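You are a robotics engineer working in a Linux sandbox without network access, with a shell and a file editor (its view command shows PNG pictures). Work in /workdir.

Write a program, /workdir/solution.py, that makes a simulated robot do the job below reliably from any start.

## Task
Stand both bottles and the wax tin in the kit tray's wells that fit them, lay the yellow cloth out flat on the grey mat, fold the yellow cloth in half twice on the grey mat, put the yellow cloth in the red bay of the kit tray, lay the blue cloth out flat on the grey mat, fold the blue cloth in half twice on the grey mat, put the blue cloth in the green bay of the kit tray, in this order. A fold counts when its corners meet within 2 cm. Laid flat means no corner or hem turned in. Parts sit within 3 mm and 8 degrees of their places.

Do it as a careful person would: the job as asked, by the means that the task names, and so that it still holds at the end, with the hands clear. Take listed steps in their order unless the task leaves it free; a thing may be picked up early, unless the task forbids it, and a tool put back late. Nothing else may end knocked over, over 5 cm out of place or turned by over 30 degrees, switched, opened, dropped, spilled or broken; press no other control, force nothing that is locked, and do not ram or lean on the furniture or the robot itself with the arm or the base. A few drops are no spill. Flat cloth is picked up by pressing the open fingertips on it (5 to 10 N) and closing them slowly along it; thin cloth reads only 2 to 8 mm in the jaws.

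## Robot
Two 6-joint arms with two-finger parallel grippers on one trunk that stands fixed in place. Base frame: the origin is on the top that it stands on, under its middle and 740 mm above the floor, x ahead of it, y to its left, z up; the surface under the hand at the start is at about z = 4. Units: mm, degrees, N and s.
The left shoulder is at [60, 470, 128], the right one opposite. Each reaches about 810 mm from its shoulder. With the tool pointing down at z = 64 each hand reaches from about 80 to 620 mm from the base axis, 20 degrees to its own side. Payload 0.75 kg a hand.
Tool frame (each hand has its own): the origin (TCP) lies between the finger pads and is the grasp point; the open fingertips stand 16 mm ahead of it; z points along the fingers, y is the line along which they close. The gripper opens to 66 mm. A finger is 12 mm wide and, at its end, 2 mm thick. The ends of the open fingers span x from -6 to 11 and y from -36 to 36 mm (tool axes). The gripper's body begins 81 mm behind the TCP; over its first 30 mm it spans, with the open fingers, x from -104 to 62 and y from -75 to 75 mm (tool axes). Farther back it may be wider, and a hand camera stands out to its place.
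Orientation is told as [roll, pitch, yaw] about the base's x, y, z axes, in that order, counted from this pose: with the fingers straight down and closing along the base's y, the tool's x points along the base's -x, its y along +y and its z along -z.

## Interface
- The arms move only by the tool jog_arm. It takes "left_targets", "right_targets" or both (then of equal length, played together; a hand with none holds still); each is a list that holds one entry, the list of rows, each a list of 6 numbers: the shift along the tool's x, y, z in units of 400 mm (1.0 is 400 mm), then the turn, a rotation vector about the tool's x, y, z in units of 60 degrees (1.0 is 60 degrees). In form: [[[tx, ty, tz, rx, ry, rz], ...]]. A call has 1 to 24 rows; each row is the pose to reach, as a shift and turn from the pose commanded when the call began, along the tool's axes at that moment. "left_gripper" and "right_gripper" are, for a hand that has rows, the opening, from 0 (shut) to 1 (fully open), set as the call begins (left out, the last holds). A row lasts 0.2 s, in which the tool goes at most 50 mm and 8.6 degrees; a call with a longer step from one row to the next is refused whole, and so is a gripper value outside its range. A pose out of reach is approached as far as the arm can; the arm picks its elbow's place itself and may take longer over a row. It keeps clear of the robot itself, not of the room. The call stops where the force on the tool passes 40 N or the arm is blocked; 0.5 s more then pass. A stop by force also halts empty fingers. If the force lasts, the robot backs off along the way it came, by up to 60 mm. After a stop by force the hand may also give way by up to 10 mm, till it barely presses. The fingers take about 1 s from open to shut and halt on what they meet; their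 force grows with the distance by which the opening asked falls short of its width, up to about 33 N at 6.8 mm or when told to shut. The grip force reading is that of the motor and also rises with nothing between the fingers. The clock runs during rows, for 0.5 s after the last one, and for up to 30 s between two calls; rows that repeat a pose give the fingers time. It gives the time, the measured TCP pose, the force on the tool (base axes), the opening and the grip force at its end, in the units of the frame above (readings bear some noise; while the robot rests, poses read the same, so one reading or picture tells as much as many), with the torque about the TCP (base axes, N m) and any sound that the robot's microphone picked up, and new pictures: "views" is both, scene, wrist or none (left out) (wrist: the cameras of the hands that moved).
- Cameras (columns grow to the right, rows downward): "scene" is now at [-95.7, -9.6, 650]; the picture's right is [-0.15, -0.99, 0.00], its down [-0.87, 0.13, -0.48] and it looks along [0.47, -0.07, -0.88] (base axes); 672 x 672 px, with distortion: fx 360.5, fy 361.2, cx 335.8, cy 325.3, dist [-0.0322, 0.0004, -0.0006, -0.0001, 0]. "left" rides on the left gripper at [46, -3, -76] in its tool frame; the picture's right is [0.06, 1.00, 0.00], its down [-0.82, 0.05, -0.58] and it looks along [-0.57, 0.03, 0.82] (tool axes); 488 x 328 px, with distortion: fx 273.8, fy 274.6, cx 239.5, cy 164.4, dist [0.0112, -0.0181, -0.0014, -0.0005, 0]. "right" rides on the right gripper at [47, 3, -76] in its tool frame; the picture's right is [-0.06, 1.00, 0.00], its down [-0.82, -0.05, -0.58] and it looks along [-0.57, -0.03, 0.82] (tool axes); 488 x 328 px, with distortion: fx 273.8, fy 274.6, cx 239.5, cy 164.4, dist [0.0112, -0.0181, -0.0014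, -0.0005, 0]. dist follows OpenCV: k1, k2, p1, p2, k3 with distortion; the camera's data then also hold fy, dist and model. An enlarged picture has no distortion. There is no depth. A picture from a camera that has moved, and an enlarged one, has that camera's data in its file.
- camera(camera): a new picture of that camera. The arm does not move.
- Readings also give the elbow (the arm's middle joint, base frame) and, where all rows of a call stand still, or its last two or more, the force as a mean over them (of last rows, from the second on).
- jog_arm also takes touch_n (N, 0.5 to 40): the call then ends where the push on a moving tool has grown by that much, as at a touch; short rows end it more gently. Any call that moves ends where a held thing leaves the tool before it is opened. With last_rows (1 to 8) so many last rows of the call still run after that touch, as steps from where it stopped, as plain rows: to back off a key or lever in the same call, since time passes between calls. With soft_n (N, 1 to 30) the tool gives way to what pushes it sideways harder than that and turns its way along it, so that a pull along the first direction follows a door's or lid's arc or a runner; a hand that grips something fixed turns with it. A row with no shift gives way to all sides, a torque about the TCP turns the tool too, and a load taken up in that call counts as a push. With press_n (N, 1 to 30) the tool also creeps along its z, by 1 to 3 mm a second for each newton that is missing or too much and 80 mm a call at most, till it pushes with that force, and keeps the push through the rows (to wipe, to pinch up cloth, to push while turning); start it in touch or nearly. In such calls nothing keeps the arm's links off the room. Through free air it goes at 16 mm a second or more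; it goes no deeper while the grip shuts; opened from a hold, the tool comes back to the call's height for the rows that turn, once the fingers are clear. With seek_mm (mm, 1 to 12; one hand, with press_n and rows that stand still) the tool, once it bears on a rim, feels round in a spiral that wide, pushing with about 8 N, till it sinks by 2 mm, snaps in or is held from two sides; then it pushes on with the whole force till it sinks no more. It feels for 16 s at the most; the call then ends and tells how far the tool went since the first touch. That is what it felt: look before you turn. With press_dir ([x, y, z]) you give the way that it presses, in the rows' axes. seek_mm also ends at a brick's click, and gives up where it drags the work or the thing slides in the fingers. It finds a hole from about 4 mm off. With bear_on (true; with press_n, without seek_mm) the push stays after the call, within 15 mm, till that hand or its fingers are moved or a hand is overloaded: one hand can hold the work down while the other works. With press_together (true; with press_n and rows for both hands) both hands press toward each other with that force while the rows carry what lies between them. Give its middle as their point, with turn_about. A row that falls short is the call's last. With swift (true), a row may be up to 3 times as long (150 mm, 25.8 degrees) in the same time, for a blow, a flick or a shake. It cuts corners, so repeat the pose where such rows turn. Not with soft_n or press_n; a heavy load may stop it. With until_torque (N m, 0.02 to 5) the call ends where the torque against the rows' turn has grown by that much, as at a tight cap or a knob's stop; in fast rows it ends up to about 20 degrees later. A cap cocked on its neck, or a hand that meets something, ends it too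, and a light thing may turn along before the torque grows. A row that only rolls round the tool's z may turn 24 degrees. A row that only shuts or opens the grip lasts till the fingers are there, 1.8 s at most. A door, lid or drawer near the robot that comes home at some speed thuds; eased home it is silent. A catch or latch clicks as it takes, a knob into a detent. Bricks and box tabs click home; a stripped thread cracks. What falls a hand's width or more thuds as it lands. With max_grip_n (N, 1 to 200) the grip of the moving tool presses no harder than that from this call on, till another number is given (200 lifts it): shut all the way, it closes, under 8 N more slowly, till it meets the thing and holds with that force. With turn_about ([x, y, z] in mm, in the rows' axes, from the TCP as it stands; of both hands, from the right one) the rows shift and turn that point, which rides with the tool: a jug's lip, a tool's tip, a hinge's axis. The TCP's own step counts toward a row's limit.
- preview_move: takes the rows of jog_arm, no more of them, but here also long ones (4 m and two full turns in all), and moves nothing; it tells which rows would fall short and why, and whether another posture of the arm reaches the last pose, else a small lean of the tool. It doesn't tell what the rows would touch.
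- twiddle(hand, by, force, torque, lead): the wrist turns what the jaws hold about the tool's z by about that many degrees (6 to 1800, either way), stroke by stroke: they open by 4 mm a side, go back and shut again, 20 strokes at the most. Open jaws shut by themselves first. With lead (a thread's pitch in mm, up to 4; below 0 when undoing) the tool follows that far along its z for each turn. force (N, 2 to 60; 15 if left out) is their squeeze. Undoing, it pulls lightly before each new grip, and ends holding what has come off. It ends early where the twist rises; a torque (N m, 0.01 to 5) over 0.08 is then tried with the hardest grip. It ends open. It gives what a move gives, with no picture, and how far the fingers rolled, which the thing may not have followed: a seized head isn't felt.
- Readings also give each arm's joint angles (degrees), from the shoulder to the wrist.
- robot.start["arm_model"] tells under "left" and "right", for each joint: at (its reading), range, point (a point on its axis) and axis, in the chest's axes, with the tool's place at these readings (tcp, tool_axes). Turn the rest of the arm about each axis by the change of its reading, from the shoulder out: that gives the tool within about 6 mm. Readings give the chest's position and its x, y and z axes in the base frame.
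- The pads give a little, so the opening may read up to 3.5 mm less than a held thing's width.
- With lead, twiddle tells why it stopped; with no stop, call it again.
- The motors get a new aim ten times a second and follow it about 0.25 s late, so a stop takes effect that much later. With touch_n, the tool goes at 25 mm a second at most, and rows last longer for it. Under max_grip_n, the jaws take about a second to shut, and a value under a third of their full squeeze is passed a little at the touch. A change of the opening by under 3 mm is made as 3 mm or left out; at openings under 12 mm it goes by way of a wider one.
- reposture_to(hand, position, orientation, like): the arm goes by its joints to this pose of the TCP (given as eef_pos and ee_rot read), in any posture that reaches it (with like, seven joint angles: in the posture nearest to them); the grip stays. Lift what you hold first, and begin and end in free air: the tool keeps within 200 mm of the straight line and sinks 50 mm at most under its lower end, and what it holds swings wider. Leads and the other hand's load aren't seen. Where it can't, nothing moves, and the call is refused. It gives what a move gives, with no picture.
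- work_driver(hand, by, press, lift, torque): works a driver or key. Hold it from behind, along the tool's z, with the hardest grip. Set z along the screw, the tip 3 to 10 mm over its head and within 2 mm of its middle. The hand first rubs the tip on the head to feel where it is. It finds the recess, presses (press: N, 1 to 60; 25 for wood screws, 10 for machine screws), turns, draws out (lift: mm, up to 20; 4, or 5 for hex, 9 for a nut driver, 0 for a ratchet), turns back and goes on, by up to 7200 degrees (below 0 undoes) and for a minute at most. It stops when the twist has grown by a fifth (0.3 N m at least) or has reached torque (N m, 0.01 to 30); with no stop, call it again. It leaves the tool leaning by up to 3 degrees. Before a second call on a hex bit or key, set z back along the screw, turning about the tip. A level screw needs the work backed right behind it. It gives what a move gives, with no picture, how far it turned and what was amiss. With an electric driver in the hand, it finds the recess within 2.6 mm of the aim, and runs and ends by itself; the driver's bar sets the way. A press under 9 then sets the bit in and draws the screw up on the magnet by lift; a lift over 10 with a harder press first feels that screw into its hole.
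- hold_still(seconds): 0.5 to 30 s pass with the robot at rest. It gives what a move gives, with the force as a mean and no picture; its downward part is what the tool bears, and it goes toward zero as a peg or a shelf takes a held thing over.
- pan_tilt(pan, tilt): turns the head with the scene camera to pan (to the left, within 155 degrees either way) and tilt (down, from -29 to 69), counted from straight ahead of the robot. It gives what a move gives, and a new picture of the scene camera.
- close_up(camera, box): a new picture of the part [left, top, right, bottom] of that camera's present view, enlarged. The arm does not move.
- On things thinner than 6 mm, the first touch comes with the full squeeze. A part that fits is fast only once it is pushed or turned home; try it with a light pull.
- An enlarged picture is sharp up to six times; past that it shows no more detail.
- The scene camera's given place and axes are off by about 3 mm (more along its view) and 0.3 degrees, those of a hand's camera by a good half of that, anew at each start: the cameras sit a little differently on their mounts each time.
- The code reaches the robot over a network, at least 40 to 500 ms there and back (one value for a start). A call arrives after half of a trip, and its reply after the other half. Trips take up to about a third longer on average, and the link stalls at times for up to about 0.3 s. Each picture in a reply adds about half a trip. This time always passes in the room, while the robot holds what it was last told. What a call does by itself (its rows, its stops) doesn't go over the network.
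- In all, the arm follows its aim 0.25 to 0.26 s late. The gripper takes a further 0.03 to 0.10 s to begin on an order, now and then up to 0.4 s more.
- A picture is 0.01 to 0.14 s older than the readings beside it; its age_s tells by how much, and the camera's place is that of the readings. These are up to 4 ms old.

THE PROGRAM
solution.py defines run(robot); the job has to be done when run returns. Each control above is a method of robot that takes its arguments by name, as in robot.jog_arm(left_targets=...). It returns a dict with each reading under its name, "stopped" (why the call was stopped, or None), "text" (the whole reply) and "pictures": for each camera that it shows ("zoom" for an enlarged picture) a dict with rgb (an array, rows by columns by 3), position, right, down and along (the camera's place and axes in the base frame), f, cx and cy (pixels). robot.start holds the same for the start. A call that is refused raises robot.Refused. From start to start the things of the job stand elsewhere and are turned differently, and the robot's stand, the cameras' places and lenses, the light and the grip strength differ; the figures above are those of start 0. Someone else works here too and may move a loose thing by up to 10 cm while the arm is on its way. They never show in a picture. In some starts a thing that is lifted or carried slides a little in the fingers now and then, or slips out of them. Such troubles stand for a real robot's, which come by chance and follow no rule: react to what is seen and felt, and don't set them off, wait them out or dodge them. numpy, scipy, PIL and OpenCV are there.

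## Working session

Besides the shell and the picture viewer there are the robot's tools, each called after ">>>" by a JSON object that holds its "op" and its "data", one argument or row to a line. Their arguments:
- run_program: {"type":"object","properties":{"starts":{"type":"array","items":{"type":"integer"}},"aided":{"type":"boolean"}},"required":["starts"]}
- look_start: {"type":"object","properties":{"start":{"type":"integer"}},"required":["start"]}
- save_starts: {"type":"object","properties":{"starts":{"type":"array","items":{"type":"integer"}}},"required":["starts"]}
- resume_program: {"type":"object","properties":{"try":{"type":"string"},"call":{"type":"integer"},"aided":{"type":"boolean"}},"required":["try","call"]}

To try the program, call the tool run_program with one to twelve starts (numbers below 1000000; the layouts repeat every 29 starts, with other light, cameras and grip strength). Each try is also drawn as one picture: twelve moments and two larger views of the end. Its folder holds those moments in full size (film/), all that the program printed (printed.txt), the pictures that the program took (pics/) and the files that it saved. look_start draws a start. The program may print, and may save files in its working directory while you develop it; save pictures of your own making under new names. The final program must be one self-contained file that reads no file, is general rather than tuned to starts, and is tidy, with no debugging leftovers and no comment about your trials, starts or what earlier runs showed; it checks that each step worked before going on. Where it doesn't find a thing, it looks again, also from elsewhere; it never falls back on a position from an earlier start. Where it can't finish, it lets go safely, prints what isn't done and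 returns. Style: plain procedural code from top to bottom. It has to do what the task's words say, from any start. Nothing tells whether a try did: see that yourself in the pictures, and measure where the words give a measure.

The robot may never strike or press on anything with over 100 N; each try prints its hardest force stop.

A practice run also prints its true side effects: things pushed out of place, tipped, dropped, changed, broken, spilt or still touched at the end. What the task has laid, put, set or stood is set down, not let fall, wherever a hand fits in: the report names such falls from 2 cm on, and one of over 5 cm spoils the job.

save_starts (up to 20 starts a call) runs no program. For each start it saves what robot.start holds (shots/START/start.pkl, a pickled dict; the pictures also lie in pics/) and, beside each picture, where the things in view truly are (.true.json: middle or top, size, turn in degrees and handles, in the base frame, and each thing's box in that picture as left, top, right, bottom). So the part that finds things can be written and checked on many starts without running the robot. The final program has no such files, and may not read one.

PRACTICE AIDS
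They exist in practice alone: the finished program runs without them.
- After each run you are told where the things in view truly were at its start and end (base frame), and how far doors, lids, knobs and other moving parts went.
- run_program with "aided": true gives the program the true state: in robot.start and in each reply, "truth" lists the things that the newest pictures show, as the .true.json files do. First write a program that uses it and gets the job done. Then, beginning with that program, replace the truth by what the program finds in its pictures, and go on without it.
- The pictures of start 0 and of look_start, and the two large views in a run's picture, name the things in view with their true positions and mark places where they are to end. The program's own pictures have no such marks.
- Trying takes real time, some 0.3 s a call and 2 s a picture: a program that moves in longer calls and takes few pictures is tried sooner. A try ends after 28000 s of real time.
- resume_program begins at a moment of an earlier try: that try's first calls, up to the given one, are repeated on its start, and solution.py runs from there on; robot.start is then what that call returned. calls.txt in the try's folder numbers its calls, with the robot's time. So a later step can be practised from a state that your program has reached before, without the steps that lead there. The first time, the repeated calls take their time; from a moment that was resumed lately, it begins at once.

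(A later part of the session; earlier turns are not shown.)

```bash
cd /workdir; cat src/p0*.py src/p1*.py src/p2*.py
```

```text
"""Stock the care kit: stand the bottles and the tin in their wells, then spread, fold and stow both cloths.

Lengths are in mm and angles in degrees. A hand's pose is [x, y, z, yaw, lean x, lean y]: the place of the
TCP, the heading that its camera faces, and the way that the fingers lean from straight down.
"""
import cv2
import numpy as np
from scipy.ndimage import gaussian_filter1d, minimum_filter1d
from scipy.optimize import least_squares
from scipy.spatial.transform import Rotation

HANDS = ("left", "right")
SIDE = {"left": 1.0, "right": -1.0}
FINGERS_DOWN = np.diag([-1.0, 1.0, -1.0])
REAL_JOINTS = [0, 1, 3, 4, 5, 6]
FULL_GAP = 66.0
TIP = 16.0

state = {}


class GiveUp(Exception):
    """A step cannot be finished."""


class Setback(Exception):
    """A move with cloth went wrong: let go, look again and go on from what is seen."""


# ---------------------------------------------------------------- geometry

def wrap(angle, period=360.0):
    return (angle + period / 2) % period - period / 2


def unit(vector):
    return np.asarray(vector, float) / max(np.linalg.norm(vector), 1e-9)


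def heading(vector):
    return np.degrees(np.arctan2(vector[1], vector[0]))


def toward(angle):
    return np.array([np.cos(np.radians(angle)), np.sin(np.radians(angle))])


def distance(a, b):
    return np.linalg.norm(np.asarray(a, float)[:2] - np.asarray(b, float)[:2])


def turn_y(angle):
    c, s = toward(angle)
    return np.array([[c, 0, s], [0, 1, 0], [-s, 0, c]])


def turn_z(angle):
    c, s = toward(angle)
    return np.array([[c, -s, 0], [s, c, 0], [0, 0, 1]])


def turn_by(vector):
    return cv2.Rodrigues(np.radians(np.asarray(vector, float)))[0]


def pose(place, z, yaw=0.0, lean=(0.0, 0.0)):
    return np.array([place[0], place[1], z, yaw, lean[0], lean[1]], float)


def shifted(p, by):
    return p + np.r_[by, np.zeros(6 - len(by))]


def at_height(p, z):
    return np.r_[p[:2], z, p[3:]]


def axes_of(p):
    return turn_by([p[5], -p[4], 0]) @ turn_z(p[3]) @ FINGERS_DOWN


# ---------------------------------------------------------------- kinematics

def arm_from_model(start, hand):
    """Link lengths of an arm. Its errors (joint zeros, seat, camera mount) are found by calibrate_hand."""
    model = start["arm_model"][hand]
    points = np.array(model["point"])
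    upper = points[3] - points[1]
    return {"shoulder": points[1] + start["chest position"],
            "upper": np.linalg.norm(upper),
            "crook": heading([upper[2], upper[:2] @ toward(-SIDE[hand] * model["at"][0])]) - model["at"][1],
            "fore": np.linalg.norm(points[5] - points[3]),
            "hand": np.linalg.norm(np.array(model["tcp"]) - points[5]),
            "range": np.array(model["range"])[REAL_JOINTS],
            "errors": np.zeros(17)}


def forward(hand, q):
    """Place and axes of the tool that the joint angles q stand for."""
    arm, s = state["arm"][hand], -SIDE[hand]
    waist = turn_z(s * q[0])
    fore = waist @ turn_y(q[1] + q[2])
    axes = fore @ turn_z(s * q[3]) @ turn_y(q[4]) @ turn_z(s * q[5])
    elbow = arm["shoulder"] + arm["upper"] * (waist @ turn_y(q[1] + arm["crook"]))[:, 2]
    return elbow + arm["fore"] * fore[:, 2] + arm["hand"] * axes[:, 2], axes


def inverse(hand, place, axes):
    """Joint angles (elbow up) for a tool pose, and by how much the wrist is within the arm's reach."""
    arm, s = state["arm"][hand], -SIDE[hand]
    wrist = place - arm["hand"] * axes[:, 2] - arm["shoulder"]
    a, b, far = arm["upper"], arm["fore"], np.linalg.norm(wrist)
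    slope = np.degrees(np.arccos(wrist[2] / far))
    upper = slope - np.degrees(np.arccos(np.clip((a * a + far * far - b * b) / (2 * a * far), -1, 1)))
    fore = slope + np.degrees(np.arccos(np.clip((b * b + far * far - a * a) / (2 * b * far), -1, 1)))
    rest = (turn_z(heading(wrist)) @ turn_y(fore)).T @ axes
    q = [s * heading(wrist), upper - arm["crook"], fore - upper + arm["crook"], s * heading(rest[:, 2]),
         np.degrees(np.arccos(np.clip(rest[2, 2], -1, 1))), s * heading([-rest[2, 0], rest[2, 1]])]
    return np.array(q), a + b - far


def true_tool(hand, q, errors=None):
    """Where the tool truly is when the joints read q."""
    arm = state["arm"][hand]
    errors = arm["errors"] if errors is None else errors
    place, axes = forward(hand, q + errors[:6])
    seat = turn_by([errors[9], errors[10], 0])
    return arm["shoulder"] + errors[6:9] + seat @ (place - arm["shoulder"]), seat @ axes


def joints_for(hand, p):
    """The joint readings at which the tool truly has the pose p, and the reach that is left."""
    arm = state["arm"][hand]
    errors = arm["errors"]
    seat = turn_by([errors[9], errors[10], 0])
    place = arm["shoulder"] + seat.T @ (p[:3] - arm["shoulder"] - errors[6:9])
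    q, spare = inverse(hand, place, seat.T @ axes_of(p))
    return q - errors[:6], spare


def reachable(hand, p, spare=10.0):
    q, left_over = joints_for(hand, p)
    limits = state["arm"][hand]["range"]
    return bool(left_over > spare and q[4] > 18 and abs(q[3]) < 95
                and np.all(q > limits[:, 0] + 4) and np.all(q < limits[:, 1] - 4))


def outward(hand, place):
    """Heading from the hand's shoulder to a place."""
    return heading(np.asarray(place)[:2] - state["arm"][hand]["shoulder"][:2])


def read_tool(hand):
    reply = state["reply"]
    axes = Rotation.from_euler("xyz", reply[hand + "_ee_rot"], degrees=True).as_matrix() @ FINGERS_DOWN
    return np.array(reply[hand + "_eef_pos"], float), axes


def read_joints(hand):
    return inverse(hand, *read_tool(hand))[0]


def pose_at(hand, q):
    """The hand's true pose at the joint readings q."""
    place, axes = true_tool(hand, q)
    lean = unit(axes[:2, 2]) * np.degrees(np.arccos(np.clip(-axes[2, 2], -1, 1)))
    upright = turn_by([-lean[1], lean[0], 0]) @ axes
    return facing(hand, np.r_[place, heading(-upright[:, 0]), lean])


def facing(hand, p):
    """The same pose, with its yaw counted the way round that the wrist can turn."""
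    out = outward(hand, p)
    return np.r_[p[:3], out + wrap(p[3] - out), p[4:]]


def where(hand):
    return pose_at(hand, read_joints(hand))


def gap(hand):
    return state["reply"][hand + "_finger_gap"]


# ---------------------------------------------------------------- motion

def resync(hand):
    """Count the next rows from where the hand has got to."""
    state["command"][hand] = read_tool(hand)
    state["aim"][hand] = where(hand)


def turn_vector(turn):
    return Rotation.from_matrix(turn).as_rotvec(degrees=True)


def rows_for(paths):
    """The place and axes to command for each pose of the paths, with rows put in where a step is too long."""
    rows = [{hand: state["command"][hand] for hand in paths}]
    for poses in zip(*paths.values()):
        last, steps = rows[-1], {}
        for hand, p in zip(paths, poses):
            place, axes = forward(hand, joints_for(hand, p)[0])
            steps[hand] = place - last[hand][0], turn_vector(axes @ last[hand][1].T)
        parts = 1 + int(max(max(np.linalg.norm(shift) / 48, np.linalg.norm(turn) / 8.3) for shift, turn in steps.values()))
        rows += [{hand: (last[hand][0] + share * shift, turn_by(share * turn) @ last[hand][1]) for hand, (shift, turn) in steps.items()}
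                 for share in np.arange(1, parts + 1) / parts]
    return rows[1:]


def follow(paths, gaps=None, **options):
    """Play one pose a row for each hand in paths. Returns why the robot stopped early, or None."""
    views = options.pop("views", None)
    rows = rows_for(paths)
    for first in range(0, len(rows), 24):
        order, batch = dict(options), rows[first:first + 24]
        for hand in paths:
            place, axes = state["command"][hand]
            order[hand + "_targets"] = [[np.r_[axes.T @ (row[hand][0] - place) / 400, turn_vector(axes.T @ row[hand][1]) / 60]
                                         .round(6).tolist() for row in batch]]
            if gaps and hand in gaps:
                order[hand + "_gripper"] = float(np.clip(gaps[hand] / FULL_GAP, 0, 1))
            if "press_n" in options and len(paths) == 1:
                order.setdefault("press_dir", (-axes_of(state["aim"][hand])[2]).round(4).tolist())
        if views and first + 24 >= len(rows):
            order["views"] = views
        state["reply"] = state["robot"].jog_arm(**order)
        stopped = state["reply"]["stopped"] or ("out of reach" if "hand out of reach" in state["reply"]["text"] else None)
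        for hand, path in paths.items():
            state["command"][hand], state["aim"][hand] = batch[-1][hand], np.array(path[-1], float)
            if stopped or "press_n" in options:
                resync(hand)
        if stopped:
            return stopped
    return None


def turn_between(a, b):
    return np.degrees(np.arccos(np.clip((np.trace(axes_of(a).T @ axes_of(b)) - 1) / 2, -1, 1)))


def rows_between(a, b, pace):
    """How many rows the way from one pose to another needs, as a fraction."""
    turn = max(turn_between(a, b), np.hypot(b[3] - a[3], np.linalg.norm(b[4:] - a[4:])))
    return max(np.linalg.norm(b[:3] - a[:3]) / pace, turn / 6.5, 0.01)


def move(routes, pace=40.0, rest=0, gaps=None, **options):
    """Take each hand along straight lines through its poses, pace mm a row; the hands keep in step."""
    routes = {hand: np.vstack([state["aim"][hand], route]) for hand, route in routes.items()}
    paths = {hand: [] for hand in routes}
    for leg in range(len(next(iter(routes.values()))) - 1):
        rows = int(np.ceil(max(rows_between(route[leg], route[leg + 1], pace) for route in routes.values())))
        for hand, route in routes.items():
            paths[hand] += list(np.linspace(route[leg], route[leg + 1], rows + 1)[1:])
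    return follow({hand: path + path[-1:] * rest for hand, path in paths.items()}, gaps, **options)


def stay(hands, rows, gaps=None, **options):
    return follow({hand: [state["aim"][hand]] * rows for hand in hands}, gaps, **options)


def swing_path(hand, goal, rows):
    """Poses from the hand's aim to a goal, joint by joint and never lower than the ends."""
    first, last = joints_for(hand, state["aim"][hand])[0], joints_for(hand, goal)[0]
    roll = state["reply"][hand + "_joint angles"][6]
    first[5] = np.clip(roll + wrap(first[5] - roll), -172, 172)
    path = np.array([pose_at(hand, q) for q in np.linspace(first, last, rows + 1)])
    path[:, 2] = np.maximum(path[:, 2], np.linspace(path[0, 2], path[-1, 2], rows + 1))
    path[0] = state["aim"][hand]
    return path


def swing_paths(goals):
    """Paths on which the hands swing to their goals, one waiting for the other if need be, and whether they keep clear."""
    for rows in (1, 2, 3, 4, 6, 8, 10, 12, 14, 16, 18, 21, 24, 28, 32, 40, 48, 64):
        paths = {hand: swing_path(hand, goal, rows) for hand, goal in goals.items()}
        if all(np.linalg.norm(b[:3] - a[:3]) < 42 and turn_between(a, b) < 6.5 for path in paths.values() for a, b in zip(path, path[1:])):
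            break
    if len(goals) == 1:
        return paths, True
    needed = min(25, clearance(goals) - 4, clearance(state["aim"]) - 4)
    for lag in (0, 4, -4, 8, -8, 16, -16):
        steps = np.clip(np.arange(rows + abs(lag) + 1)[:, None] - [max(lag, 0), max(-lag, 0)], 0, rows)
        if all(clearance({"left": paths["left"][a], "right": paths["right"][b]}) > needed for a, b in steps[1::2]):
            return {hand: paths[hand][steps[:, k]] for k, hand in enumerate(HANDS)}, True
    return paths, False


def travel(goals, gaps=None, **options):
    """Swing the hands to their goals through free air, by way of their own sides where they would meet."""
    paths, clear = swing_paths(goals)
    if not clear:
        aside = {hand: path[len(path) // 2] + [0, 110 * SIDE[hand], 40, 0, 0, 0] for hand, path in paths.items()}
        follow({hand: list(path[1:]) for hand, path in swing_paths(aside)[0].items()}, gaps)
        paths = swing_paths(goals)[0]
    return follow({hand: list(path[1:]) for hand, path in paths.items()}, gaps, **options)


def rest_pose(hand):
    place = state["arm"][hand]["shoulder"][:2] + [180, -30 * SIDE[hand]]
    return pose(place, 270, outward(hand, place))


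def park(*hands):
    """Bring the hands out of the scene camera's way."""
    away = [hand for hand in hands if np.abs(state["aim"][hand] - rest_pose(hand)).max() > 5]
    if away and travel({hand: rest_pose(hand) for hand in away}, dict.fromkeys(away, 44)):
        for hand in 2 * sorted(away, key=lambda hand: -SIDE[hand] * where(hand)[1]):
            move({hand: shifted(state["aim"][hand], [0, 0, np.clip(200 - where(hand)[2], 1, 60)])})
            travel({hand: rest_pose(hand)})


def wake(robot):
    start = robot.start
    state.clear()
    state.update(robot=robot, reply=start, command={}, aim={}, arm={hand: arm_from_model(start, hand) for hand in HANDS})
    state["mount"] = {hand: hand_view(hand, start["pictures"][hand])["mount"] for hand in HANDS}
    for hand in HANDS:
        resync(hand)


def settle(goals, within=1.5, tries=2):
    """Correct the hands until their readings agree with the goals."""
    for _ in range(tries):
        off = {hand: goal for hand, goal in goals.items() if np.linalg.norm((goal - where(hand))[:3]) > within}
        if not off:
            return
        for hand in off:
            resync(hand)
        move(off)


# ---------------------------------------------------------------- cameras

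def project(camera, points):
    offset = np.asarray(points, float) - camera["position"]
    depth = np.maximum(offset @ camera["along"], 1.0)
    x, y = offset @ camera["right"] / depth, offset @ camera["down"] / depth
    if "dist" in camera:
        k1, k2, p1, p2, k3 = camera["dist"]
        r = np.minimum(x * x + y * y, 2.5)
        swell = 1 + r * (k1 + r * (k2 + r * k3))
        x, y = (x * swell + 2 * p1 * x * y + p2 * (r + 2 * x * x),
                y * swell + 2 * p2 * x * y + p1 * (r + 2 * y * y))
    return np.stack([camera["cx"] + camera["f"] * x, camera["cy"] + camera.get("fy", camera["f"]) * y], -1)


def rays(camera, pixels):
    pixels = np.asarray(pixels, float)
    lens = np.array([[camera["f"], 0, camera["cx"]], [0, camera.get("fy", camera["f"]), camera["cy"]], [0, 0, 1]])
    flat = cv2.undistortPoints(pixels.reshape(-1, 1, 2), lens, np.asarray(camera.get("dist", np.zeros(5)), float))
    flat = flat.reshape(pixels.shape)
    return flat[..., :1] * camera["right"] + flat[..., 1:] * camera["down"] + camera["along"]


def on_plane(camera, pixels, z):
    """The points at height z that the pixels show."""
    way = rays(camera, pixels)
    return camera["position"] + way * ((z - camera["position"][2]) / way[..., 2])[..., None]


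def sample(image, pixels, method=cv2.INTER_LINEAR):
    pixels = np.clip(pixels, -1e4, 1e4).astype(np.float32)
    return cv2.remap(image, pixels[..., 0], pixels[..., 1], method)


def grid(low, high, z, step):
    """Points of a level rectangle: rows run along x, columns along y."""
    x, y = np.meshgrid(np.arange(low[0], high[0], step), np.arange(low[1], high[1], step), indexing="ij")
    return np.stack([x, y, np.full(x.shape, float(z))], -1)


def nudged(camera, by):
    """The camera shifted by by[:3] and turned by by[3:]."""
    turn = turn_by(by[3:6])
    return dict(camera, position=camera["position"] + by[:3], **{k: turn @ camera[k] for k in ("right", "down", "along")})


def aim_head(pan, tilt):
    state["reply"] = state["robot"].pan_tilt(pan=pan, tilt=tilt)
    state["scene"] = nudged(state["reply"]["pictures"]["scene"], state["scene error"])


def scene_picture():
    return nudged(state["robot"].camera(camera="scene")["pictures"]["scene"], state["scene error"])


def scene_zoom(points, margin=12):
    """An enlarged scene picture that shows all these points."""
    pixels = project(state["scene"], points).reshape(-1, 2)
    size = min(max(np.ptp(pixels, axis=0).max() + 2 * margin, 112), 660)
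    corner = np.clip((pixels.min(0) + pixels.max(0) - size) / 2, 0, 671 - size)
    box = [int(v) for v in np.r_[corner, corner + size]]
    return nudged(state["robot"].close_up(camera="scene", box=box)["pictures"]["zoom"], state["scene error"])


def hand_view(hand, picture):
    """A hand camera's picture, with the joint readings and the camera's nominal place in the tool."""
    place, axes = read_tool(hand)
    mount = dict(picture, position=axes.T @ (picture["position"] - place),
                 **{k: axes.T @ picture[k] for k in ("right", "down", "along")})
    return {"hand": hand, "joints": read_joints(hand), "mount": mount}


def view_camera(view, errors=None):
    """The true camera of a hand view."""
    errors = state["arm"][view["hand"]]["errors"] if errors is None else errors
    place, axes = true_tool(view["hand"], view["joints"], errors)
    mount = nudged(view["mount"], errors[11:17])
    return dict(mount, position=place + axes @ mount["position"],
                **{k: axes @ mount[k] for k in ("right", "down", "along")})


def wrist_camera(hand):
    """The true camera of the hand's picture in the last reply."""
    return view_camera(hand_view(hand, state["reply"]["pictures"][hand]))


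def finger_mask(view):
    """The pixels of a hand view that its open fingers may hide."""
    mount = view["mount"]
    mask = np.zeros(mount["rgb"].shape[:2], np.uint8)
    for side in (-1, 1):
        outline = [[11, 29, 21], [-10, 29, 21], [-24, 33, -40], [-40, 33, -62], [-30, 90, -70], [15, 75, -22]]
        cv2.fillPoly(mask, [project(mount, np.array(outline) * [1, side, 1]).astype(np.int32)], 1)
    return mask


# ---------------------------------------------------------------- colours

GREY, WOOD, RED, GREEN = 1, 2, 3, 4


def balanced(camera):
    """The picture without its colour cast, and its hue (degrees), saturation and value."""
    image = cv2.GaussianBlur(camera["rgb"].astype(np.float32), (0, 0), 0.6) + 1
    some = image[::4, ::4].reshape(-1, 3)
    top = some.max(1)
    greys = some[(top - some.min(1) < 0.25 * top) & (top > 45) & (top < 245)]
    if len(greys) > 100:
        cast = np.median(greys / greys.mean(1, keepdims=True), 0) / [0.99, 0.99, 1.02]
        image = image / cast.astype(np.float32)
    return image, *cv2.split(cv2.cvtColor(image / 255, cv2.COLOR_RGB2HSV))


def materials(camera):
    image, hue, saturation, value = balanced(camera)
    labels = np.zeros(hue.shape, np.uint8)
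    labels[saturation < 0.28] = GREY
    labels[(hue > 15) & (hue < 40) & (saturation > 0.3) & (value > 0.2)] = WOOD
    labels[((hue > 330) | (hue < 5)) & (saturation > 0.3) & (value > 0.15)] = RED
    labels[(hue > 110) & (hue < 175) & (saturation > 0.2) & (value > 0.15)] = GREEN
    return image, labels


def biggest(mask):
    count, labels, stats, _ = cv2.connectedComponentsWithStats(mask.astype(np.uint8))
    return labels == 1 + stats[1:, cv2.CC_STAT_AREA].argmax() if count > 1 else np.zeros(mask.shape, bool)


def opened(mask, size):
    disc = cv2.getStructuringElement(cv2.MORPH_ELLIPSE, (size, size))
    return cv2.morphologyEx(mask.astype(np.uint8), cv2.MORPH_OPEN, disc) > 0


# ---------------------------------------------------------------- the mat and the tray as landmarks

MAT_SIZE, MAT_TOP = 330.0, 4.0
TRAY_SIZE, TRAY_TOP, TRAY_FLOOR = (360.0, 256.0), 23.0, 5.0
BAY_SIZE = (171.0, 177.0)
BAYS = {RED: (-88.5, 33.5), GREEN: (88.5, 33.5)}
EDGE_CONTRAST = {GREY: (0.33, 0.33, 0.33), WOOD: (1, 0, -1), RED: (0, 1, -0.6), GREEN: (1, -0.8, 0)}


def box_edges(middle, size, top, foot, material, hollow=False):
    """Points round a box or a recess. Each is x, y, the way out of the solid, top, foot and material."""
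    corners = np.array([[1, 1], [-1, 1], [-1, -1], [1, -1], [1, 1]]) * np.array(size) / 2 + middle
    points = []
    for a, b in zip(corners[:-1], corners[1:]):
        along, margin = unit(b - a), 18 if hollow else 8
        out = np.array([along[1], -along[0]]) * (-1 if hollow else 1)
        for p in np.linspace(a + margin * along, b - margin * along, int(distance(a, b) / 9)):
            points.append([*p, *out, top, foot, material])
    return np.array(points)


MAT_EDGES = box_edges((0, 0), (MAT_SIZE, MAT_SIZE), MAT_TOP, MAT_TOP - 1, GREY)
TRAY_EDGES = np.vstack([box_edges((0, 0), TRAY_SIZE, TRAY_TOP, 0, WOOD)]
                       + [box_edges(BAYS[felt], BAY_SIZE, TRAY_TOP, TRAY_FLOOR, felt, True) for felt in BAYS])


def placed(points, spot):
    """Points given in the frame of a thing that lies at spot (x, y, turn)."""
    return np.asarray(points, float) @ turn_z(spot[2])[:2, :2].T + spot[:2]


def landmarks(mat, tray):
    return np.vstack([np.c_[placed(edges[:, :2], spot), placed(edges[:, 2:4], [0, 0, spot[2]]), edges[:, 4:]]
                      for edges, spot in ((MAT_EDGES, mat), (TRAY_EDGES, tray))])


def outline_points(edges, camera):
    """Where the colour changes at each edge point: at the foot if the wall faces the camera, else at the top."""
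    facing = ((camera["position"][:2] - edges[:, :2]) * edges[:, 2:4]).sum(1) > 0
    return np.c_[edges[:, :2], np.where(facing, edges[:, 5], edges[:, 4])]


def find_edges(camera, image, labels, edges, width, hidden=None):
    """Look for each edge point within width pixels. Returns those found, their pixels and their normals."""
    points = outline_points(edges, camera)
    out = np.c_[edges[:, 2:4], np.zeros(len(edges))]
    pixels = project(camera, points)
    along = project(camera, points + np.cross(out, [0, 0, 1])) - pixels
    normals = np.c_[along[:, 1], -along[:, 0]] / (np.linalg.norm(along, axis=1)[:, None] + 1e-9)
    normals *= np.sign((normals * (project(camera, points + out) - pixels)).sum(1))[:, None]
    steps = np.arange(-width - 3, width + 3.01, 0.5)
    probes = pixels[:, None] + steps[None, :, None] * normals[:, None]
    visible = np.ones(labels.shape, np.uint8) if hidden is None else 1 - hidden
    seen = sample(cv2.erode(visible, np.ones((3, 3)), borderValue=0), probes, cv2.INTER_NEAREST) > 0
    colours, kinds = sample(image, probes), sample(labels, probes, cv2.INTER_NEAREST)
    material = edges[:, 6].astype(int)[:, None]
    level = (colours * np.array([EDGE_CONTRAST[m] for m in material[:, 0]])[:, None]).sum(2)
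    drop = level[:, 5:-7] - level[:, 7:-5]
    inner, outer = kinds[:, 1:-11], kinds[:, 11:-1]
    fits = np.select([material == GREY, material == WOOD],
                     [(inner == GREY) & (outer == GREY) & (level[:, 1:-11] > 1.3 * level[:, 11:-1]),
                      (inner == WOOD) & (outer <= GREY)], (inner == WOOD) & (outer == material))
    score = np.where(fits & seen[:, :-12] & seen[:, 12:], drop, 0)
    row, best = np.arange(len(edges)), score.argmax(1).clip(1, score.shape[1] - 2)
    before, peak, after = drop[row, best - 1], drop[row, best], drop[row, best + 1]
    offset = steps[6:-6][best] + 0.25 * (before - after) / np.minimum(before - 2 * peak + after, -1e-6)
    sight = points - camera["position"]
    found = ((score[row, best] > 4) & (peak >= before) & (peak >= after)
             & (sight @ camera["along"] > 0.55 * np.linalg.norm(sight, axis=1)))
    return found, (pixels + normals * offset[:, None])[found], normals[found]


def fit_landmarks(pictures, model, guess, spread, widths):
    """Fit the numbers that model turns into (cameras, edges) so that the edges match the pictures.

    pictures holds (image, labels, hidden) for each camera, spread how far each number may be from its guess.
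    Returns the numbers and the count of edge points that agree with them.
    """
    numbers, spread = np.r_[guess, 0.0], np.r_[spread, 0.3]
    for width in widths:
        cameras, edges = model(numbers)
        matches = [find_edges(camera, image, labels, edges, width, hidden)
                   for camera, (image, labels, hidden) in zip(cameras, pictures)]
        scale = max(0.4, width / 8)

        def misfit(x):
            cameras, edges = model(x)
            miss = np.concatenate([((project(camera, outline_points(edges[found], camera)) - pixels) * normals).sum(1)
                                   for camera, (found, pixels, normals) in zip(cameras, matches)]) + x[-1]
            return np.r_[np.sign(miss) * np.sqrt(np.log1p((miss / scale) ** 2)) / 3, (x - np.r_[guess, 0]) / spread]

        fit = least_squares(misfit, numbers, x_scale=spread, max_nfev=12)
        numbers = fit.x
    return numbers[:-1], int((np.abs(fit.fun[:-len(numbers)]) < 0.4).sum())


def rough_landmarks(camera):
    """Places of the mat and the tray from their colours alone, or None."""
    image, labels = materials(camera)
    points = grid((40, -700), (720, 450), MAT_TOP, 2.0)
    pixels = project(camera, points)
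    kinds, light = sample(labels, pixels, cv2.INTER_NEAREST), sample(image, pixels).mean(2)
    bays = [points[biggest(opened(kinds == felt, 5))][:, :2] for felt in (RED, GREEN)]
    table = np.median(light[kinds == GREY])
    bright = biggest(opened((kinds == GREY) & (light > 1.45 * table), 15))
    if min(len(bays[0]), len(bays[1])) < 2500 or bright.sum() < 12000:
        return None
    middle, _, turn = cv2.minAreaRect(points[bright][:, :2].astype(np.float32))
    red, green = bays[0].mean(0), bays[1].mean(0)
    tray_turn = heading(green - red)
    tray = placed([0, -BAYS[RED][1]], np.r_[(red + green) / 2, tray_turn])
    return np.r_[middle, wrap(turn, 90)], np.r_[tray, tray_turn]


def square_of(spot, size, z):
    corners = placed(np.array([[1, 1], [-1, 1], [-1, -1], [1, -1]]) * np.array(size) / 2, spot)
    return np.c_[corners, np.full(4, z)]


def survey():
    """Aim the head, find the mat and the tray, and level the scene camera on them."""
    state["scene error"] = np.zeros(6)
    for head in ((-8, 50), (-20, 56), (5, 45)):
        aim_head(*head)
        rough = rough_landmarks(state["scene"])
        if rough is None:
            continue
        cameras = [scene_zoom(square_of(rough[0], (MAT_SIZE, MAT_SIZE), 0)), scene_zoom(square_of(rough[1], TRAY_SIZE, 0))]
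        numbers, agreeing = fit_landmarks(
            [(*materials(camera), None) for camera in cameras],
            lambda x: ([nudged(camera, x[:6]) for camera in cameras], landmarks(x[6:9], x[9:12])),
            np.r_[np.zeros(6), rough[0], rough[1]], [2, 2, 4, 0.3, 0.3, 0.2, 30, 30, 10, 30, 30, 10], (40, 16, 6, 3))
        if agreeing > 200:
            state["scene error"], state["mat"], state["tray"] = numbers[:6], numbers[6:9], numbers[9:12]
            state["scene"], state["head"] = nudged(state["scene"], numbers[:6]), head
            return
    raise GiveUp("the mat and the kit tray were not found")


def locate_tray():
    """The tray is loose: see where it lies now."""
    guess = state["tray"]
    for _ in range(2):
        camera = scene_zoom(square_of(guess, TRAY_SIZE, 0))
        numbers, agreeing = fit_landmarks(
            [(*materials(camera), None)], lambda x: ([camera], landmarks(state["mat"], x)[len(MAT_EDGES):]),
            guess, [30, 30, 10], (30, 12, 6, 3))
        if agreeing > 90:
            state["tray"] = numbers
            return
        rough = rough_landmarks(scene_picture())
        guess = guess if rough is None else rough[1]


# ---------------------------------------------------------------- calibration of the hands

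ERROR_SPREAD = np.r_[1.0, 1.0, 1.5, 4.0, 3.0, 3.0, 7.0, 7.0, 3.0, 0.2, 0.2, 2.0, 2.0, 2.0, 0.2, 0.2, 0.2]


def gazing(hand, target, yaw, slant, far, roll=0.0):
    """A pose whose camera faces yaw and sees target from far away, slant degrees from straight down."""
    lean = (slant - 35) * toward(yaw) + roll * toward(yaw + 90)
    p = pose((0, 0), 0, yaw, lean)
    mount = state["mount"][hand]
    axes = axes_of(p)
    look = unit(mount["along"] - 0.15 * mount["down"])
    p[:3] = np.asarray(target, float) - far * axes @ look - axes @ mount["position"]
    return facing(hand, p)


def calibration_poses(hand):
    """Views of the mat and the tray from all sides that the hand can reach."""
    mat, tray = np.r_[state["mat"][:2], 0], np.r_[state["tray"][:2], 0]
    if hand == "left":
        wishes = [(mat, 40, 10, 400), (mat + [60, 40, 0], 0, 35, 380), (mat, -50, 30, 420),
                  (mat + [0, -130, 0], -90, 45, 370), (mat + [-90, -60, 0], -130, 20, 340), (mat + [-40, 40, 0], -175, 8, 380)]
    else:
        wishes = [(tray + [0, -40, 0], -50, 15, 300), (tray + [70, -30, 0], 0, 35, 270), (tray + [-50, -30, 0], 60, 20, 280),
                  (mat + [60, -100, 0], 45, 40, 360), (mat + [-40, -80, 0], 100, 25, 370), (tray + [-20, 40, 0], 160, 10, 330)]
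    poses = []
    for target, yaw, slant, far in wishes:
        options = [gazing(hand, target, yaw, slant + more, far - less, roll)
                   for less in (0, 40, 80) for more in (0, 10, -10, 20)
                   for roll in (0, 12 * np.sin(np.radians(outward(hand, target) - yaw)),
                                28 * np.sin(np.radians(outward(hand, target) - yaw)))]
        poses += [p for p in options if p[2] > 165 and reachable(hand, p, 20)][:1]
    return poses


def calibrate_hand(hand):
    """Find how the hand truly lies against its readings, from what its camera sees of the mat and the tray."""
    edges, views = landmarks(state["mat"], state["tray"]), []
    for attempt in range(2):
        for p in calibration_poses(hand):
            travel({hand: shifted(p, [0, 0, 10 * attempt])}, {hand: FULL_GAP})
            stay([hand], 1, views="wrist")
            views.append(hand_view(hand, state["reply"]["pictures"][hand]))
        errors, agreeing = fit_landmarks(
            [(*materials(view["mount"]), finger_mask(view)) for view in views],
            lambda x: ([view_camera(view, x) for view in views], edges), np.zeros(17), ERROR_SPREAD, (40, 20, 8, 4, 3))
        if agreeing > 60 * len(views):
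            state["arm"][hand]["errors"] = errors
            resync(hand)
            park(hand)
            return
    raise GiveUp(f"the {hand} hand could not be calibrated")cat: 'src/p0*.py': No such file or directory
```

```bash
cd /workdir; cat src/p3*.py src/p4*.py
```

```text
# ---------------------------------------------------------------- seeing the bottles and the tin

# Colours are shares of their strongest channel. A ring is an edge round an item: its height, its radius, the way
# across it (outwards, upwards) and the colours before and after. The band is a height and colour of the side wall.
PLAIN, BLACK, TEAL = np.array([[1, 1, 1], [0.75, 0.75, 0.75], [0.4, 0.9, 1]])
LEMON, ORANGE, BRASS = np.array([[1, 0.95, 0.4], [1, 0.7, 0.2], [1, 0.85, 0.55]])
ITEMS = {
    "white polish bottle": {
        "radius": 19.0, "height": 110.0, "grip": 60.0, "well": (110, -89), "band": (48, TEAL),
        "rings": [(25.5, 19, (0, 1), PLAIN, TEAL), (70.5, 19, (0, 1), TEAL, PLAIN), (91, 10.2, (-1, 1), PLAIN, BLACK)]},
    "lemon oil bottle": {
        "radius": 14.5, "height": 85.0, "grip": 48.0, "well": (0, -89), "band": (36, LEMON),
        "rings": [(18, 14.5, (0, 1), ORANGE, LEMON), (54.5, 14.5, (0, 1), LEMON, ORANGE), (70.5, 10.5, (-1, 1), ORANGE, PLAIN)]},
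    "wax tin": {
        "radius": 25.0, "height": 34.0, "grip": 36.0, "well": (-110, -89), "band": None,
        "rings": [(34, 22, (1, 0), PLAIN, BRASS)]},
}
UP = np.array([0.0, 0.0, 1.0])
SURE = 0.3


def likeness(camera, item, feet, axes, coarse):
    """How well the picture matches the item at each of feet along each of axes, give or take coarse mm; 1 at best."""
    if "tint" not in camera:
        image = balanced(camera)[0]
        camera["tint"] = image / (image.max(2, keepdims=True) + 12)
    half = np.array(camera["tint"].shape[1::-1]) / 2
    feet, axes = (np.array(rows)[:, None] for rows in np.broadcast_arrays(np.atleast_2d(feet), np.atleast_2d(axes)))
    side = np.cross(axes, camera["position"] - feet)
    aside = np.linalg.norm(side, axis=2, keepdims=True) + 1e-6
    side, front = side / aside, np.cross(side, axes) / aside

    def spokes(angles):
        return np.cos(angles) * front + np.sin(angles) * side

    def contrast(points, across, before, after):
        pixels = project(camera, points)
        reach = 1.2 + 0.5 * coarse * camera["f"] / np.linalg.norm(points - camera["position"], axis=2, keepdims=True)
        step = project(camera, points + across) - pixels
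        step *= reach / (np.linalg.norm(step, axis=2, keepdims=True) + 1e-9)
        change = (sample(camera["tint"], pixels + step) - sample(camera["tint"], pixels - step)) @ (after - before)
        shown = (np.abs(pixels - half) < half - reach - 1).all(2)
        return np.tanh(2 * shown * change / np.sum((after - before) ** 2)).mean(1)

    scores = []
    for z, radius, (out, up), before, after in item["rings"]:
        arc = 0.85 * np.arccos(np.minimum(radius / aside, 1)) if up else np.full(aside.shape, 3.0)
        ring = spokes(arc * np.linspace(-1, 1, 17)[:, None])
        scores.append(contrast(feet + z * axes + radius * ring, out * ring + up * axes, before, after) * (arc[:, 0, 0] > 0.4))
    if item["band"]:
        z, colour = item["band"]
        flanks = spokes(np.arccos(np.minimum(item["radius"] / aside, 1)) * np.repeat([-1, 1], 4)[:, None])
        heights = z + np.tile([-13, -5, 5, 13], 2)[:, None]
        scores.append(contrast(feet + heights * axes + item["radius"] * flanks, flanks, colour, PLAIN))
    return np.mean(scores, 0)


def best_of(score, guess, spans, steps):
    """The numbers within spans of the guess that score best, found on ever finer grids; and their score."""
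    spans, steps = np.array(spans, float), np.array(steps, float)
    for _ in range(4):
        ranges = [np.arange(-span, span + step / 2, step) for span, step in zip(spans, steps)]
        options = guess + np.stack(np.meshgrid(*ranges), -1).reshape(-1, len(ranges))
        scores = np.concatenate([score(options[first:first + 8000], steps[0]) for first in range(0, len(options), 8000)])
        guess, spans, steps = options[scores.argmax()], 1.5 * steps, steps / 2
    return guess, scores.max()


def in_tray(places):
    """Places in the tray's own frame."""
    return (np.asarray(places)[..., :2] - state["tray"][:2]) @ turn_z(state["tray"][2])[:2, :2]


def off_tray(places):
    """How far places lie outside the tray; below 0 inside it."""
    return (np.abs(in_tray(places)) - np.array(TRAY_SIZE) / 2).max(-1)


def footing(item, places):
    """Where the item's foot is if it stands at places: on the table, on the tray's top, or down in its well or a bay."""
    local = in_tray(places)
    sunk = (np.linalg.norm(local - item["well"], axis=-1) < 6) | (local[..., 1] > BAYS[RED][1] - BAY_SIZE[1] / 2)
    return np.insert(places, 2, np.where(off_tray(places) > 0, 0, np.where(sunk, TRAY_FLOOR, TRAY_TOP)), -1)


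def standing_at(camera, item, near, within, z=None):
    """Where the item's foot is, if it stands within a rectangle round near, and how sure that is."""
    def feet(places):
        return footing(item, places) if z is None else np.insert(places, 2, z, -1)

    place, sure = best_of(lambda places, coarse: likeness(camera, item, feet(places), UP, coarse),
                          np.array(near[:2], float), np.ones(2) * within, (2.5, 2.5))
    return feet(place), sure


def in_hand(item):
    """The held item's foot in the right tool's axes, and its tilt about the jaws' line."""
    camera, p = wrist_camera("right"), where("right")
    tool = axes_of(p)

    def lie(numbers):
        tilt = np.radians(numbers[:, 3])
        axes = np.c_[np.sin(tilt), 0 * tilt, -np.cos(tilt)]
        return numbers[:, :3] - item["grip"] * axes, axes

    def score(numbers, coarse):
        feet, axes = lie(numbers)
        return likeness(camera, item, p[:3] + feet @ tool.T, axes @ tool.T, coarse) - np.abs(numbers) @ [0.002, 0.004, 0.001, 0.004]

    slide = min(0.3 * item["height"], 30)
    numbers, _ = best_of(score, np.array([0.0, 0.0, slide - 6, 0.0]), (7.5, 1.5, slide, 18), (1.5, 1.5, 2, 3))
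    return lie(numbers[None])[0][0], numbers[3]


def item_views():
    """Pictures of the table beside the tray: one from the head, then from the right hand at one place after another."""
    park("right")
    yield scene_zoom(np.array([[40, -720, 0], [40, -420, 0], [700, -720, 110], [700, -330, 110]]))
    for swing in (0, 35, -35):
        for target in ([120, -640, 30], [270, -590, 30], [440, -580, 30], [620, -470, 30]):
            views = [gazing("right", target, outward("right", target) + swing, slant, far)
                     for slant in (35, 25, 15, 5) for far in (380, 320)]
            for p in [p for p in views if p[2] > 170 and reachable("right", p, 15)][:1]:
                travel({"right": p}, {"right": FULL_GAP})
                stay(["right"], 1, views="wrist")
                yield wrist_camera("right")


def find_items(names):
    """The feet of those of the named items that can be found."""
    found = dict.fromkeys(names, (None, SURE))
    for camera in item_views() if names else ():
        for name in names:
            if found[name][1] < 1.3 * SURE:
                found[name] = max(found[name], standing_at(camera, ITEMS[name], (380, -510), (350, 210)), key=lambda seen: seen[1])
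        if all(sure >= 1.3 * SURE for _, sure in found.values()):
            break
    return {name: foot for name, (foot, _) in found.items() if foot is not None}


# ---------------------------------------------------------------- standing them in their wells

def well_of(item):
    return placed(item["well"], state["tray"])


def grasp_yaw(item, foot, others):
    """The yaw that leaves the open fingers room beside the other items and the tray."""
    def crowding(yaw):
        fingers = foot[:2] + np.outer([-50, -36, 36, 50], toward(yaw + 90))
        tight = [ITEMS[name]["radius"] + 20 - np.linalg.norm(fingers - place[:2], axis=1).min() for name, place in others.items()]
        low = foot[2] + item["grip"] - TIP < TRAY_TOP + 6 and foot[2] == 0
        return max(tight + [0]) + low * max(14 - off_tray(fingers[1:3]).min(), 0) + abs(yaw - outward("right", foot)) / 30

    return min(outward("right", foot) + np.arange(-90, 91, 15), key=crowding)


def grips(item):
    """Whether the jaws are closed on the item's body."""
    return abs(gap("right") - 2 * item["radius"] + 1.5) < 4


def centre(p, point=(0, 0, 0), within=1.2):
    """Move to pose p and correct the hand until a point of the tool is over the place that it has at p."""
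    for _ in range(5):
        resync("right")
        move({"right": p}, pace=12)
        here = where("right")
        if distance(here[:3] + axes_of(here) @ point, p[:3] + axes_of(p) @ point) < within:
            break


def clear_of_items(item):
    """Open the jaws a little wider than the item and draw the hand up."""
    stay(["right"], 2, {"right": min(2 * item["radius"] + 18, FULL_GAP)})
    resync("right")
    move({"right": at_height(state["aim"]["right"], max(state["aim"]["right"][2], 170))}, pace=25)


def take_item(item, foot, others):
    """Come down on the item, looking at each stage whether it is still there, and grip it."""
    for _ in range(4):
        yaw, top = grasp_yaw(item, foot, others), item["height"] + TIP
        travel({"right": pose(foot, max(foot[2] + top + 50, 160), yaw)}, {"right": FULL_GAP})
        for back, height, within in ((25, top + 28, 12), (0, top + 10, 6), (0, item["grip"] + 8, 5)):
            resync("right")
            stopped = move({"right": pose(foot[:2] - back * toward(yaw), foot[2] + height, yaw)}, pace=20, rest=1, views="wrist")
            last, (foot, sure) = foot, standing_at(wrist_camera("right"), item, foot, 110)
            if stopped or sure < SURE / 2 or distance(last, foot) > within:
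                break
        else:
            centre(pose(foot, foot[2] + item["grip"], yaw), within=2)
            stay(["right"], 1, {"right": 0})
            if grips(item):
                return True
        clear_of_items(item)
        if sure < SURE:
            break
    return False


def crowded(points, others, room, ends=()):
    """By how much each point lacks room from the other items and the arm's base; no more is asked than the ends have."""
    obstacles = [(foot[:2], ITEMS[name]["radius"] + room) for name, foot in others.items()]
    lacks = [min([need] + [distance(end, place) for end in ends]) - np.linalg.norm(points - place, axis=-1)
             for place, need in obstacles + [(state["arm"]["right"]["shoulder"][:2], 150)]]
    return np.max(lacks + [np.linalg.norm(points - state["arm"]["right"]["shoulder"][:2], axis=-1) - 600], 0).clip(0)


BESIDE_TRAY = grid((120, -660), (700, -260), 0, 15).reshape(-1, 3)[:, :2]


def carry_item(item, others):
    """Bring the held item over its well, low down if there is a way round the others. False if it slips."""
    start, well = where("right"), well_of(item)
    share = np.linspace(0, 1, 25)[:, None, None]
    ways = np.vstack([start[:2] + share * (BESIDE_TRAY - start[:2]), BESIDE_TRAY + share * (well - BESIDE_TRAY)])
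    tight = crowded(ways, others, 52, (start, well)).max(0)
    best = np.argmin(np.linalg.norm(BESIDE_TRAY - start[:2], axis=1) + np.linalg.norm(BESIDE_TRAY - well, axis=1) + 40 * tight)
    z = item["grip"] + (50 if tight[best] < 6 else 135)
    for route in (at_height(start, z), at_height(start, z), [pose(BESIDE_TRAY[best], z, start[3]), pose(well, z, outward("right", well))]):
        resync("right")
        if move({"right": route}, pace=22) or not grips(item):
            return False
    return True


def upright_over(item, foot):
    """The pose at which the held item stands upright at foot, and its foot in the tool's axes; as it now lies in the jaws."""
    stay(["right"], 1, views="wrist")
    held, tilt = in_hand(item)
    yaw = outward("right", foot)
    p = pose(foot, foot[2], yaw, -tilt * toward(yaw))
    return shifted(p, -axes_of(p) @ (held * [1, 0, 1])), held * [1, 0, 1]


def insert_item(item):
    """Lower the held item into its well; where it comes to rest on the rim, lift it and aim anew."""
    for _ in range(2):
        rim, foot = upright_over(item, np.r_[well_of(item), TRAY_TOP])
        for height, within in ((18, 6), (10, 2), (4, 1.2)):
            centre(shifted(rim, [0, 0, height]), foot, within)
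        stay(["right"], 1)
        for height in (-1, -8):
            resync("right")
            move({"right": shifted(rim, [0, 0, height])}, pace=4)
        if where("right")[2] < rim[2] - 4 or not grips(item):
            press(["right"], 7, force=4)
            return True
        resync("right")
        move({"right": shifted(rim, [0, 0, 34])}, pace=15)
        locate_tray()
    return False


def put_aside(item, others):
    """Stand the held item on the nearest free part of the table."""
    here = where("right")
    cost = np.linalg.norm(BESIDE_TRAY - here[:2], axis=1) + 20 * crowded(BESIDE_TRAY, others, 60)
    spot = BESIDE_TRAY[np.argmin(cost + 20 * (item["radius"] + 18 - off_tray(BESIDE_TRAY)).clip(0))]
    resync("right")
    move({"right": shifted(here, [0, 0, 25])}, pace=12)
    down, _ = upright_over(item, np.r_[spot, 0])
    move({"right": [np.r_[here[:2], down[2] + 42, down[3:]], shifted(down, [0, 0, 42])]}, pace=15)
    descend({"right": down}, (20, 5))
    press(["right"], 5, force=3)


def stand_item(item, foot, others):
    """Take an item to its well. False if it has been left somewhere else."""
    locate_tray()
    if not take_item(item, foot, others):
        return False
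    inserted = carry_item(item, others) and insert_item(item)
    if not inserted and gap("right") > 10:
        put_aside(item, others)
    clear_of_items(item)
    return inserted


def reseat(item):
    """Centre an item that is caught on its well's rim, by closing the jaws on it one way and then the other."""
    well = well_of(item)
    for yaw in (outward("right", well) + 85, outward("right", well)):
        p = pose(well, TRAY_FLOOR + item["grip"] + 5, yaw)
        travel({"right": at_height(p, 170)}, {"right": FULL_GAP})
        descend({"right": p}, (item["height"] - item["grip"] + 45, 25))
        centre(p)
        stay(["right"], 1, {"right": 0})
        press(["right"], 4, force=4)
        clear_of_items(item)


def off_wells():
    """For each item, how far it is seen from standing on the floor of its well."""
    park(*HANDS)
    locate_tray()
    wells = np.array([well_of(item) for item in ITEMS.values()])
    camera = scene_zoom(np.vstack([np.insert(wells, 2, z, 1) for z in (0, 110)]), 20)
    seen = {name: standing_at(camera, item, well_of(item), 30, TRAY_FLOOR) for name, item in ITEMS.items()}
    return {name: distance(foot, well_of(ITEMS[name])) + 30 * max(1.5 * SURE - sure, 0) for name, (foot, sure) in seen.items()}


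def stand_items():
    """Stand the bottles and the tin in their wells, the tallest first. Returns those that are not in."""
    off, reseated = dict.fromkeys(ITEMS, np.inf), []
    for _ in range(6):
        for name in [name for name in ITEMS if 2.8 < off[name] < 22 and reseated.count(name) < 2]:
            reseat(ITEMS[name])
            reseated.append(name)
            off[name] = 0
        feet = find_items([name for name in ITEMS if off[name] > 4])
        feet.update({name: np.r_[well_of(item), TRAY_FLOOR] for name, item in ITEMS.items() if off[name] <= 4})
        for name in [name for name in ITEMS if name in feet and off[name] > 4]:
            if not stand_item(ITEMS[name], feet.pop(name), feet):
                break
            feet[name] = np.r_[well_of(ITEMS[name]), TRAY_FLOOR]
        off = off_wells()
        if max(off.values()) <= 2.8:
            break
    return [name for name in ITEMS if off[name] > 4]


# ---------------------------------------------------------------- seeing cloth

CLOTH_SIZE = 253.0


def region_mask(camera, corners):
    """The pixels that show the inside of a polygon."""
    border = np.vstack([np.linspace(a, b, 12) for a, b in zip(corners, np.roll(corners, -1, 0))])
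    mask = np.zeros(camera["rgb"].shape[:2], np.uint8)
    return cv2.fillPoly(mask, [project(camera, border).round().astype(np.int32)], 1) > 0


def free_table():
    """The table to the left of the tray."""
    near, far = placed([[-TRAY_SIZE[0] / 2, TRAY_SIZE[1] / 2 + 4], [TRAY_SIZE[0] / 2, TRAY_SIZE[1] / 2 + 4]], state["tray"])
    return np.insert([[10, near[1]], near, far, [745, far[1]], [745, 560], [10, 560]], 2, 0, 1)


def cloth_mask(camera, colour, region):
    _, hue, saturation, value = balanced(camera)
    if colour == "yellow":
        mask = (hue > 34) & (hue < 85) & (saturation > 0.24) & (value > 0.15)
    else:
        mask = (hue > 195) & (hue < 240) & (saturation > 0.22) & (value > 0.12)
    return biggest(opened(mask & region_mask(camera, region), 3))


def cloth_shape(camera, colour, z, region):
    """The cloth's outline at height z (anticlockwise, a point each mm), its area and its tips; None if unseen."""
    mask = cloth_mask(camera, colour, region)
    if mask.sum() < 300:
        return None
    contour = max(cv2.findContours(mask.astype(np.uint8), cv2.RETR_EXTERNAL, cv2.CHAIN_APPROX_NONE)[0], key=len)
    ring = on_plane(camera, gaussian_filter1d(contour[:, 0].astype(float), 1.2, axis=0, mode="wrap"), z)[:, :2]
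    area = cv2.contourArea(ring.astype(np.float32), True)
    ring = ring[::1 if area > 0 else -1]
    ring = np.vstack([ring, ring[:1]])
    walked = np.r_[0, np.cumsum(np.linalg.norm(np.diff(ring, axis=0), axis=1))]
    outline = np.stack([np.interp(np.arange(walked[-1]), walked, ring[:, k]) for k in (0, 1)], 1)
    light = cv2.GaussianBlur(camera["rgb"].astype(np.float32).mean(2), (0, 0), 1.5)
    shape = {"outline": outline, "area": abs(area), "middle": on_plane(camera, np.argwhere(mask)[::7, ::-1], z).mean(0)[:2]}
    shape["tips"] = find_tips(outline, lambda points: sample(light, project(camera, np.insert(points, 2, z, -1))))
    return shape


def fit_line(points):
    """A point on the best line through the points, its way from the first to the last, and the scatter."""
    middle = points.mean(0)
    _, spread, axes = np.linalg.svd(points - middle, full_matrices=False)
    return middle, axes[0] * np.sign(axes[0] @ (points[-1] - points[0])), spread[1] / np.sqrt(len(points))


def cross(a, b):
    return a[..., 0] * b[..., 1] - a[..., 1] * b[..., 0]


def crossing(first, second):
    return first[0] + first[1] * cross(second[0] - first[0], second[1]) / (cross(first[1], second[1]) + 1e-9)


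def find_tips(outline, light_at):
    """The pointed places of an outline. Each is rated by how much it looks like a corner of one flat layer."""
    ahead, behind = np.roll(outline, -16, 0) - outline, np.roll(outline, 16, 0) - outline
    angles = np.degrees(np.arctan2(cross(ahead, behind), (ahead * behind).sum(1))) % 360
    tips = []
    for index in np.flatnonzero((angles == minimum_filter1d(angles, 25, mode="wrap")) & (angles < 140)):
        sides = [fit_line(outline.take(index + way * np.arange(5, 28), 0, mode="wrap")) for way in (1, -1)]
        place, angle = outline[index], (heading(sides[1][1]) - heading(sides[0][1])) % 360
        blunt = distance(crossing(*sides), place)
        spokes = toward(heading(sides[0][1]) + angle * np.linspace(0.18, 0.82, 9)).T
        light = light_at(place + np.arange(9, 34, 2)[:, None, None] * spokes)
        uneven = np.std(light) / np.mean(light)
        flaws = [(angle - 90) / 16, max(blunt - 1.2, 0) / 1.6, (sides[0][2] + sides[1][2]) / 1.2, uneven / 0.05]
        tips.append({"place": place, "index": index, "angle": angle, "sides": [side[1] for side in sides], "flaws": flaws,
                     "inward": toward(heading(sides[0][1]) + angle / 2), "clean": 1 / (1 + np.sum(np.square(flaws)) / 2)})
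    return tips


def quadrilateral(outline):
    """The corners (near left, near right, far right, far left) where the outline's four main sides cross."""
    corners = cv2.boxPoints(cv2.minAreaRect(outline.astype(np.float32))).astype(float)
    corners = corners[np.argsort([(heading(corner - corners.mean(0)) - 90) % 360 for corner in corners])]
    for band in (30, 12, 5):
        lines = []
        for a, b in zip(corners, np.roll(corners, -1, 0)):
            along, off = (outline - a) @ unit(b - a) / distance(a, b), cross(unit(b - a), outline - a)
            near = np.flatnonzero((np.abs(along - 0.5) < 0.38) & (np.abs(off) < band))
            lines.append(fit_line(outline[near[np.argsort(along[near])]]) if len(near) > 20 else (a, unit(b - a)))
        corners = np.array([crossing(lines[k - 1], lines[k]) for k in range(4)])
    return corners


def squared_up(shape):
    """Add to a shape its quadrilateral, the sides' lengths, and how far the outline strays from corners and sides."""
    corners, outline = quadrilateral(shape["outline"]), shape["outline"]
    ends = list(zip(corners, np.roll(corners, -1, 0)))
    off = np.min([cross(unit(b - a), outline - a) for a, b in ends], 0)
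    from_corners = np.linalg.norm(outline[:, None] - corners, axis=2)
    return dict(shape, corners=corners, sides=np.array([distance(a, b) for a, b in ends]), missing=from_corners.min(0),
                ragged=np.abs(off[from_corners.min(1) > 25]).max(initial=0))


def cloth_on_table(colour, lift=1.5):
    """The shape of a cloth that lies on the table, from an enlarged picture; or None."""
    park(*HANDS)
    rough = cloth_shape(scene_picture(), colour, MAT_TOP, free_table())
    if not rough:
        return None
    camera = scene_zoom(np.insert(rough["outline"], 2, MAT_TOP, 1))
    shape = cloth_shape(camera, colour, surface(rough["middle"]) + lift, free_table())
    return squared_up(shape) if shape and shape["area"] > 0.1 * CLOTH_SIZE ** 2 else None


def cloth_on_tray(colour, felts):
    """The shape of a cloth that lies in or over these bays; or None."""
    park(*HANDS)
    locate_tray()
    middles = np.array([BAYS[felt] for felt in felts])
    spot = np.r_[placed(middles.mean(0), state["tray"]), state["tray"][2]]
    region = square_of(spot, np.ptp(middles, axis=0) + BAY_SIZE + 50, TRAY_TOP)
    shape = cloth_shape(scene_zoom(region), colour, TRAY_FLOOR + 6, region)
    return squared_up(shape) if shape and shape["area"] > 0.07 * CLOTH_SIZE ** 2 else None


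def find_cloth(colour):
    """The shape of a cloth wherever it lies. If it is not seen at once, the head looks round."""
    shape = cloth_on_table(colour) or cloth_on_tray(colour, BAYS)
    for head in ((30, 48), (10, 66), (-35, 48)):
        if not shape:
            aim_head(*head)
            shape = cloth_on_table(colour)
            aim_head(*state["head"])
            shape = shape or cloth_on_tray(colour, BAYS)
    if not shape:
        raise GiveUp(f"the {colour} cloth was not found")
    return shape
```

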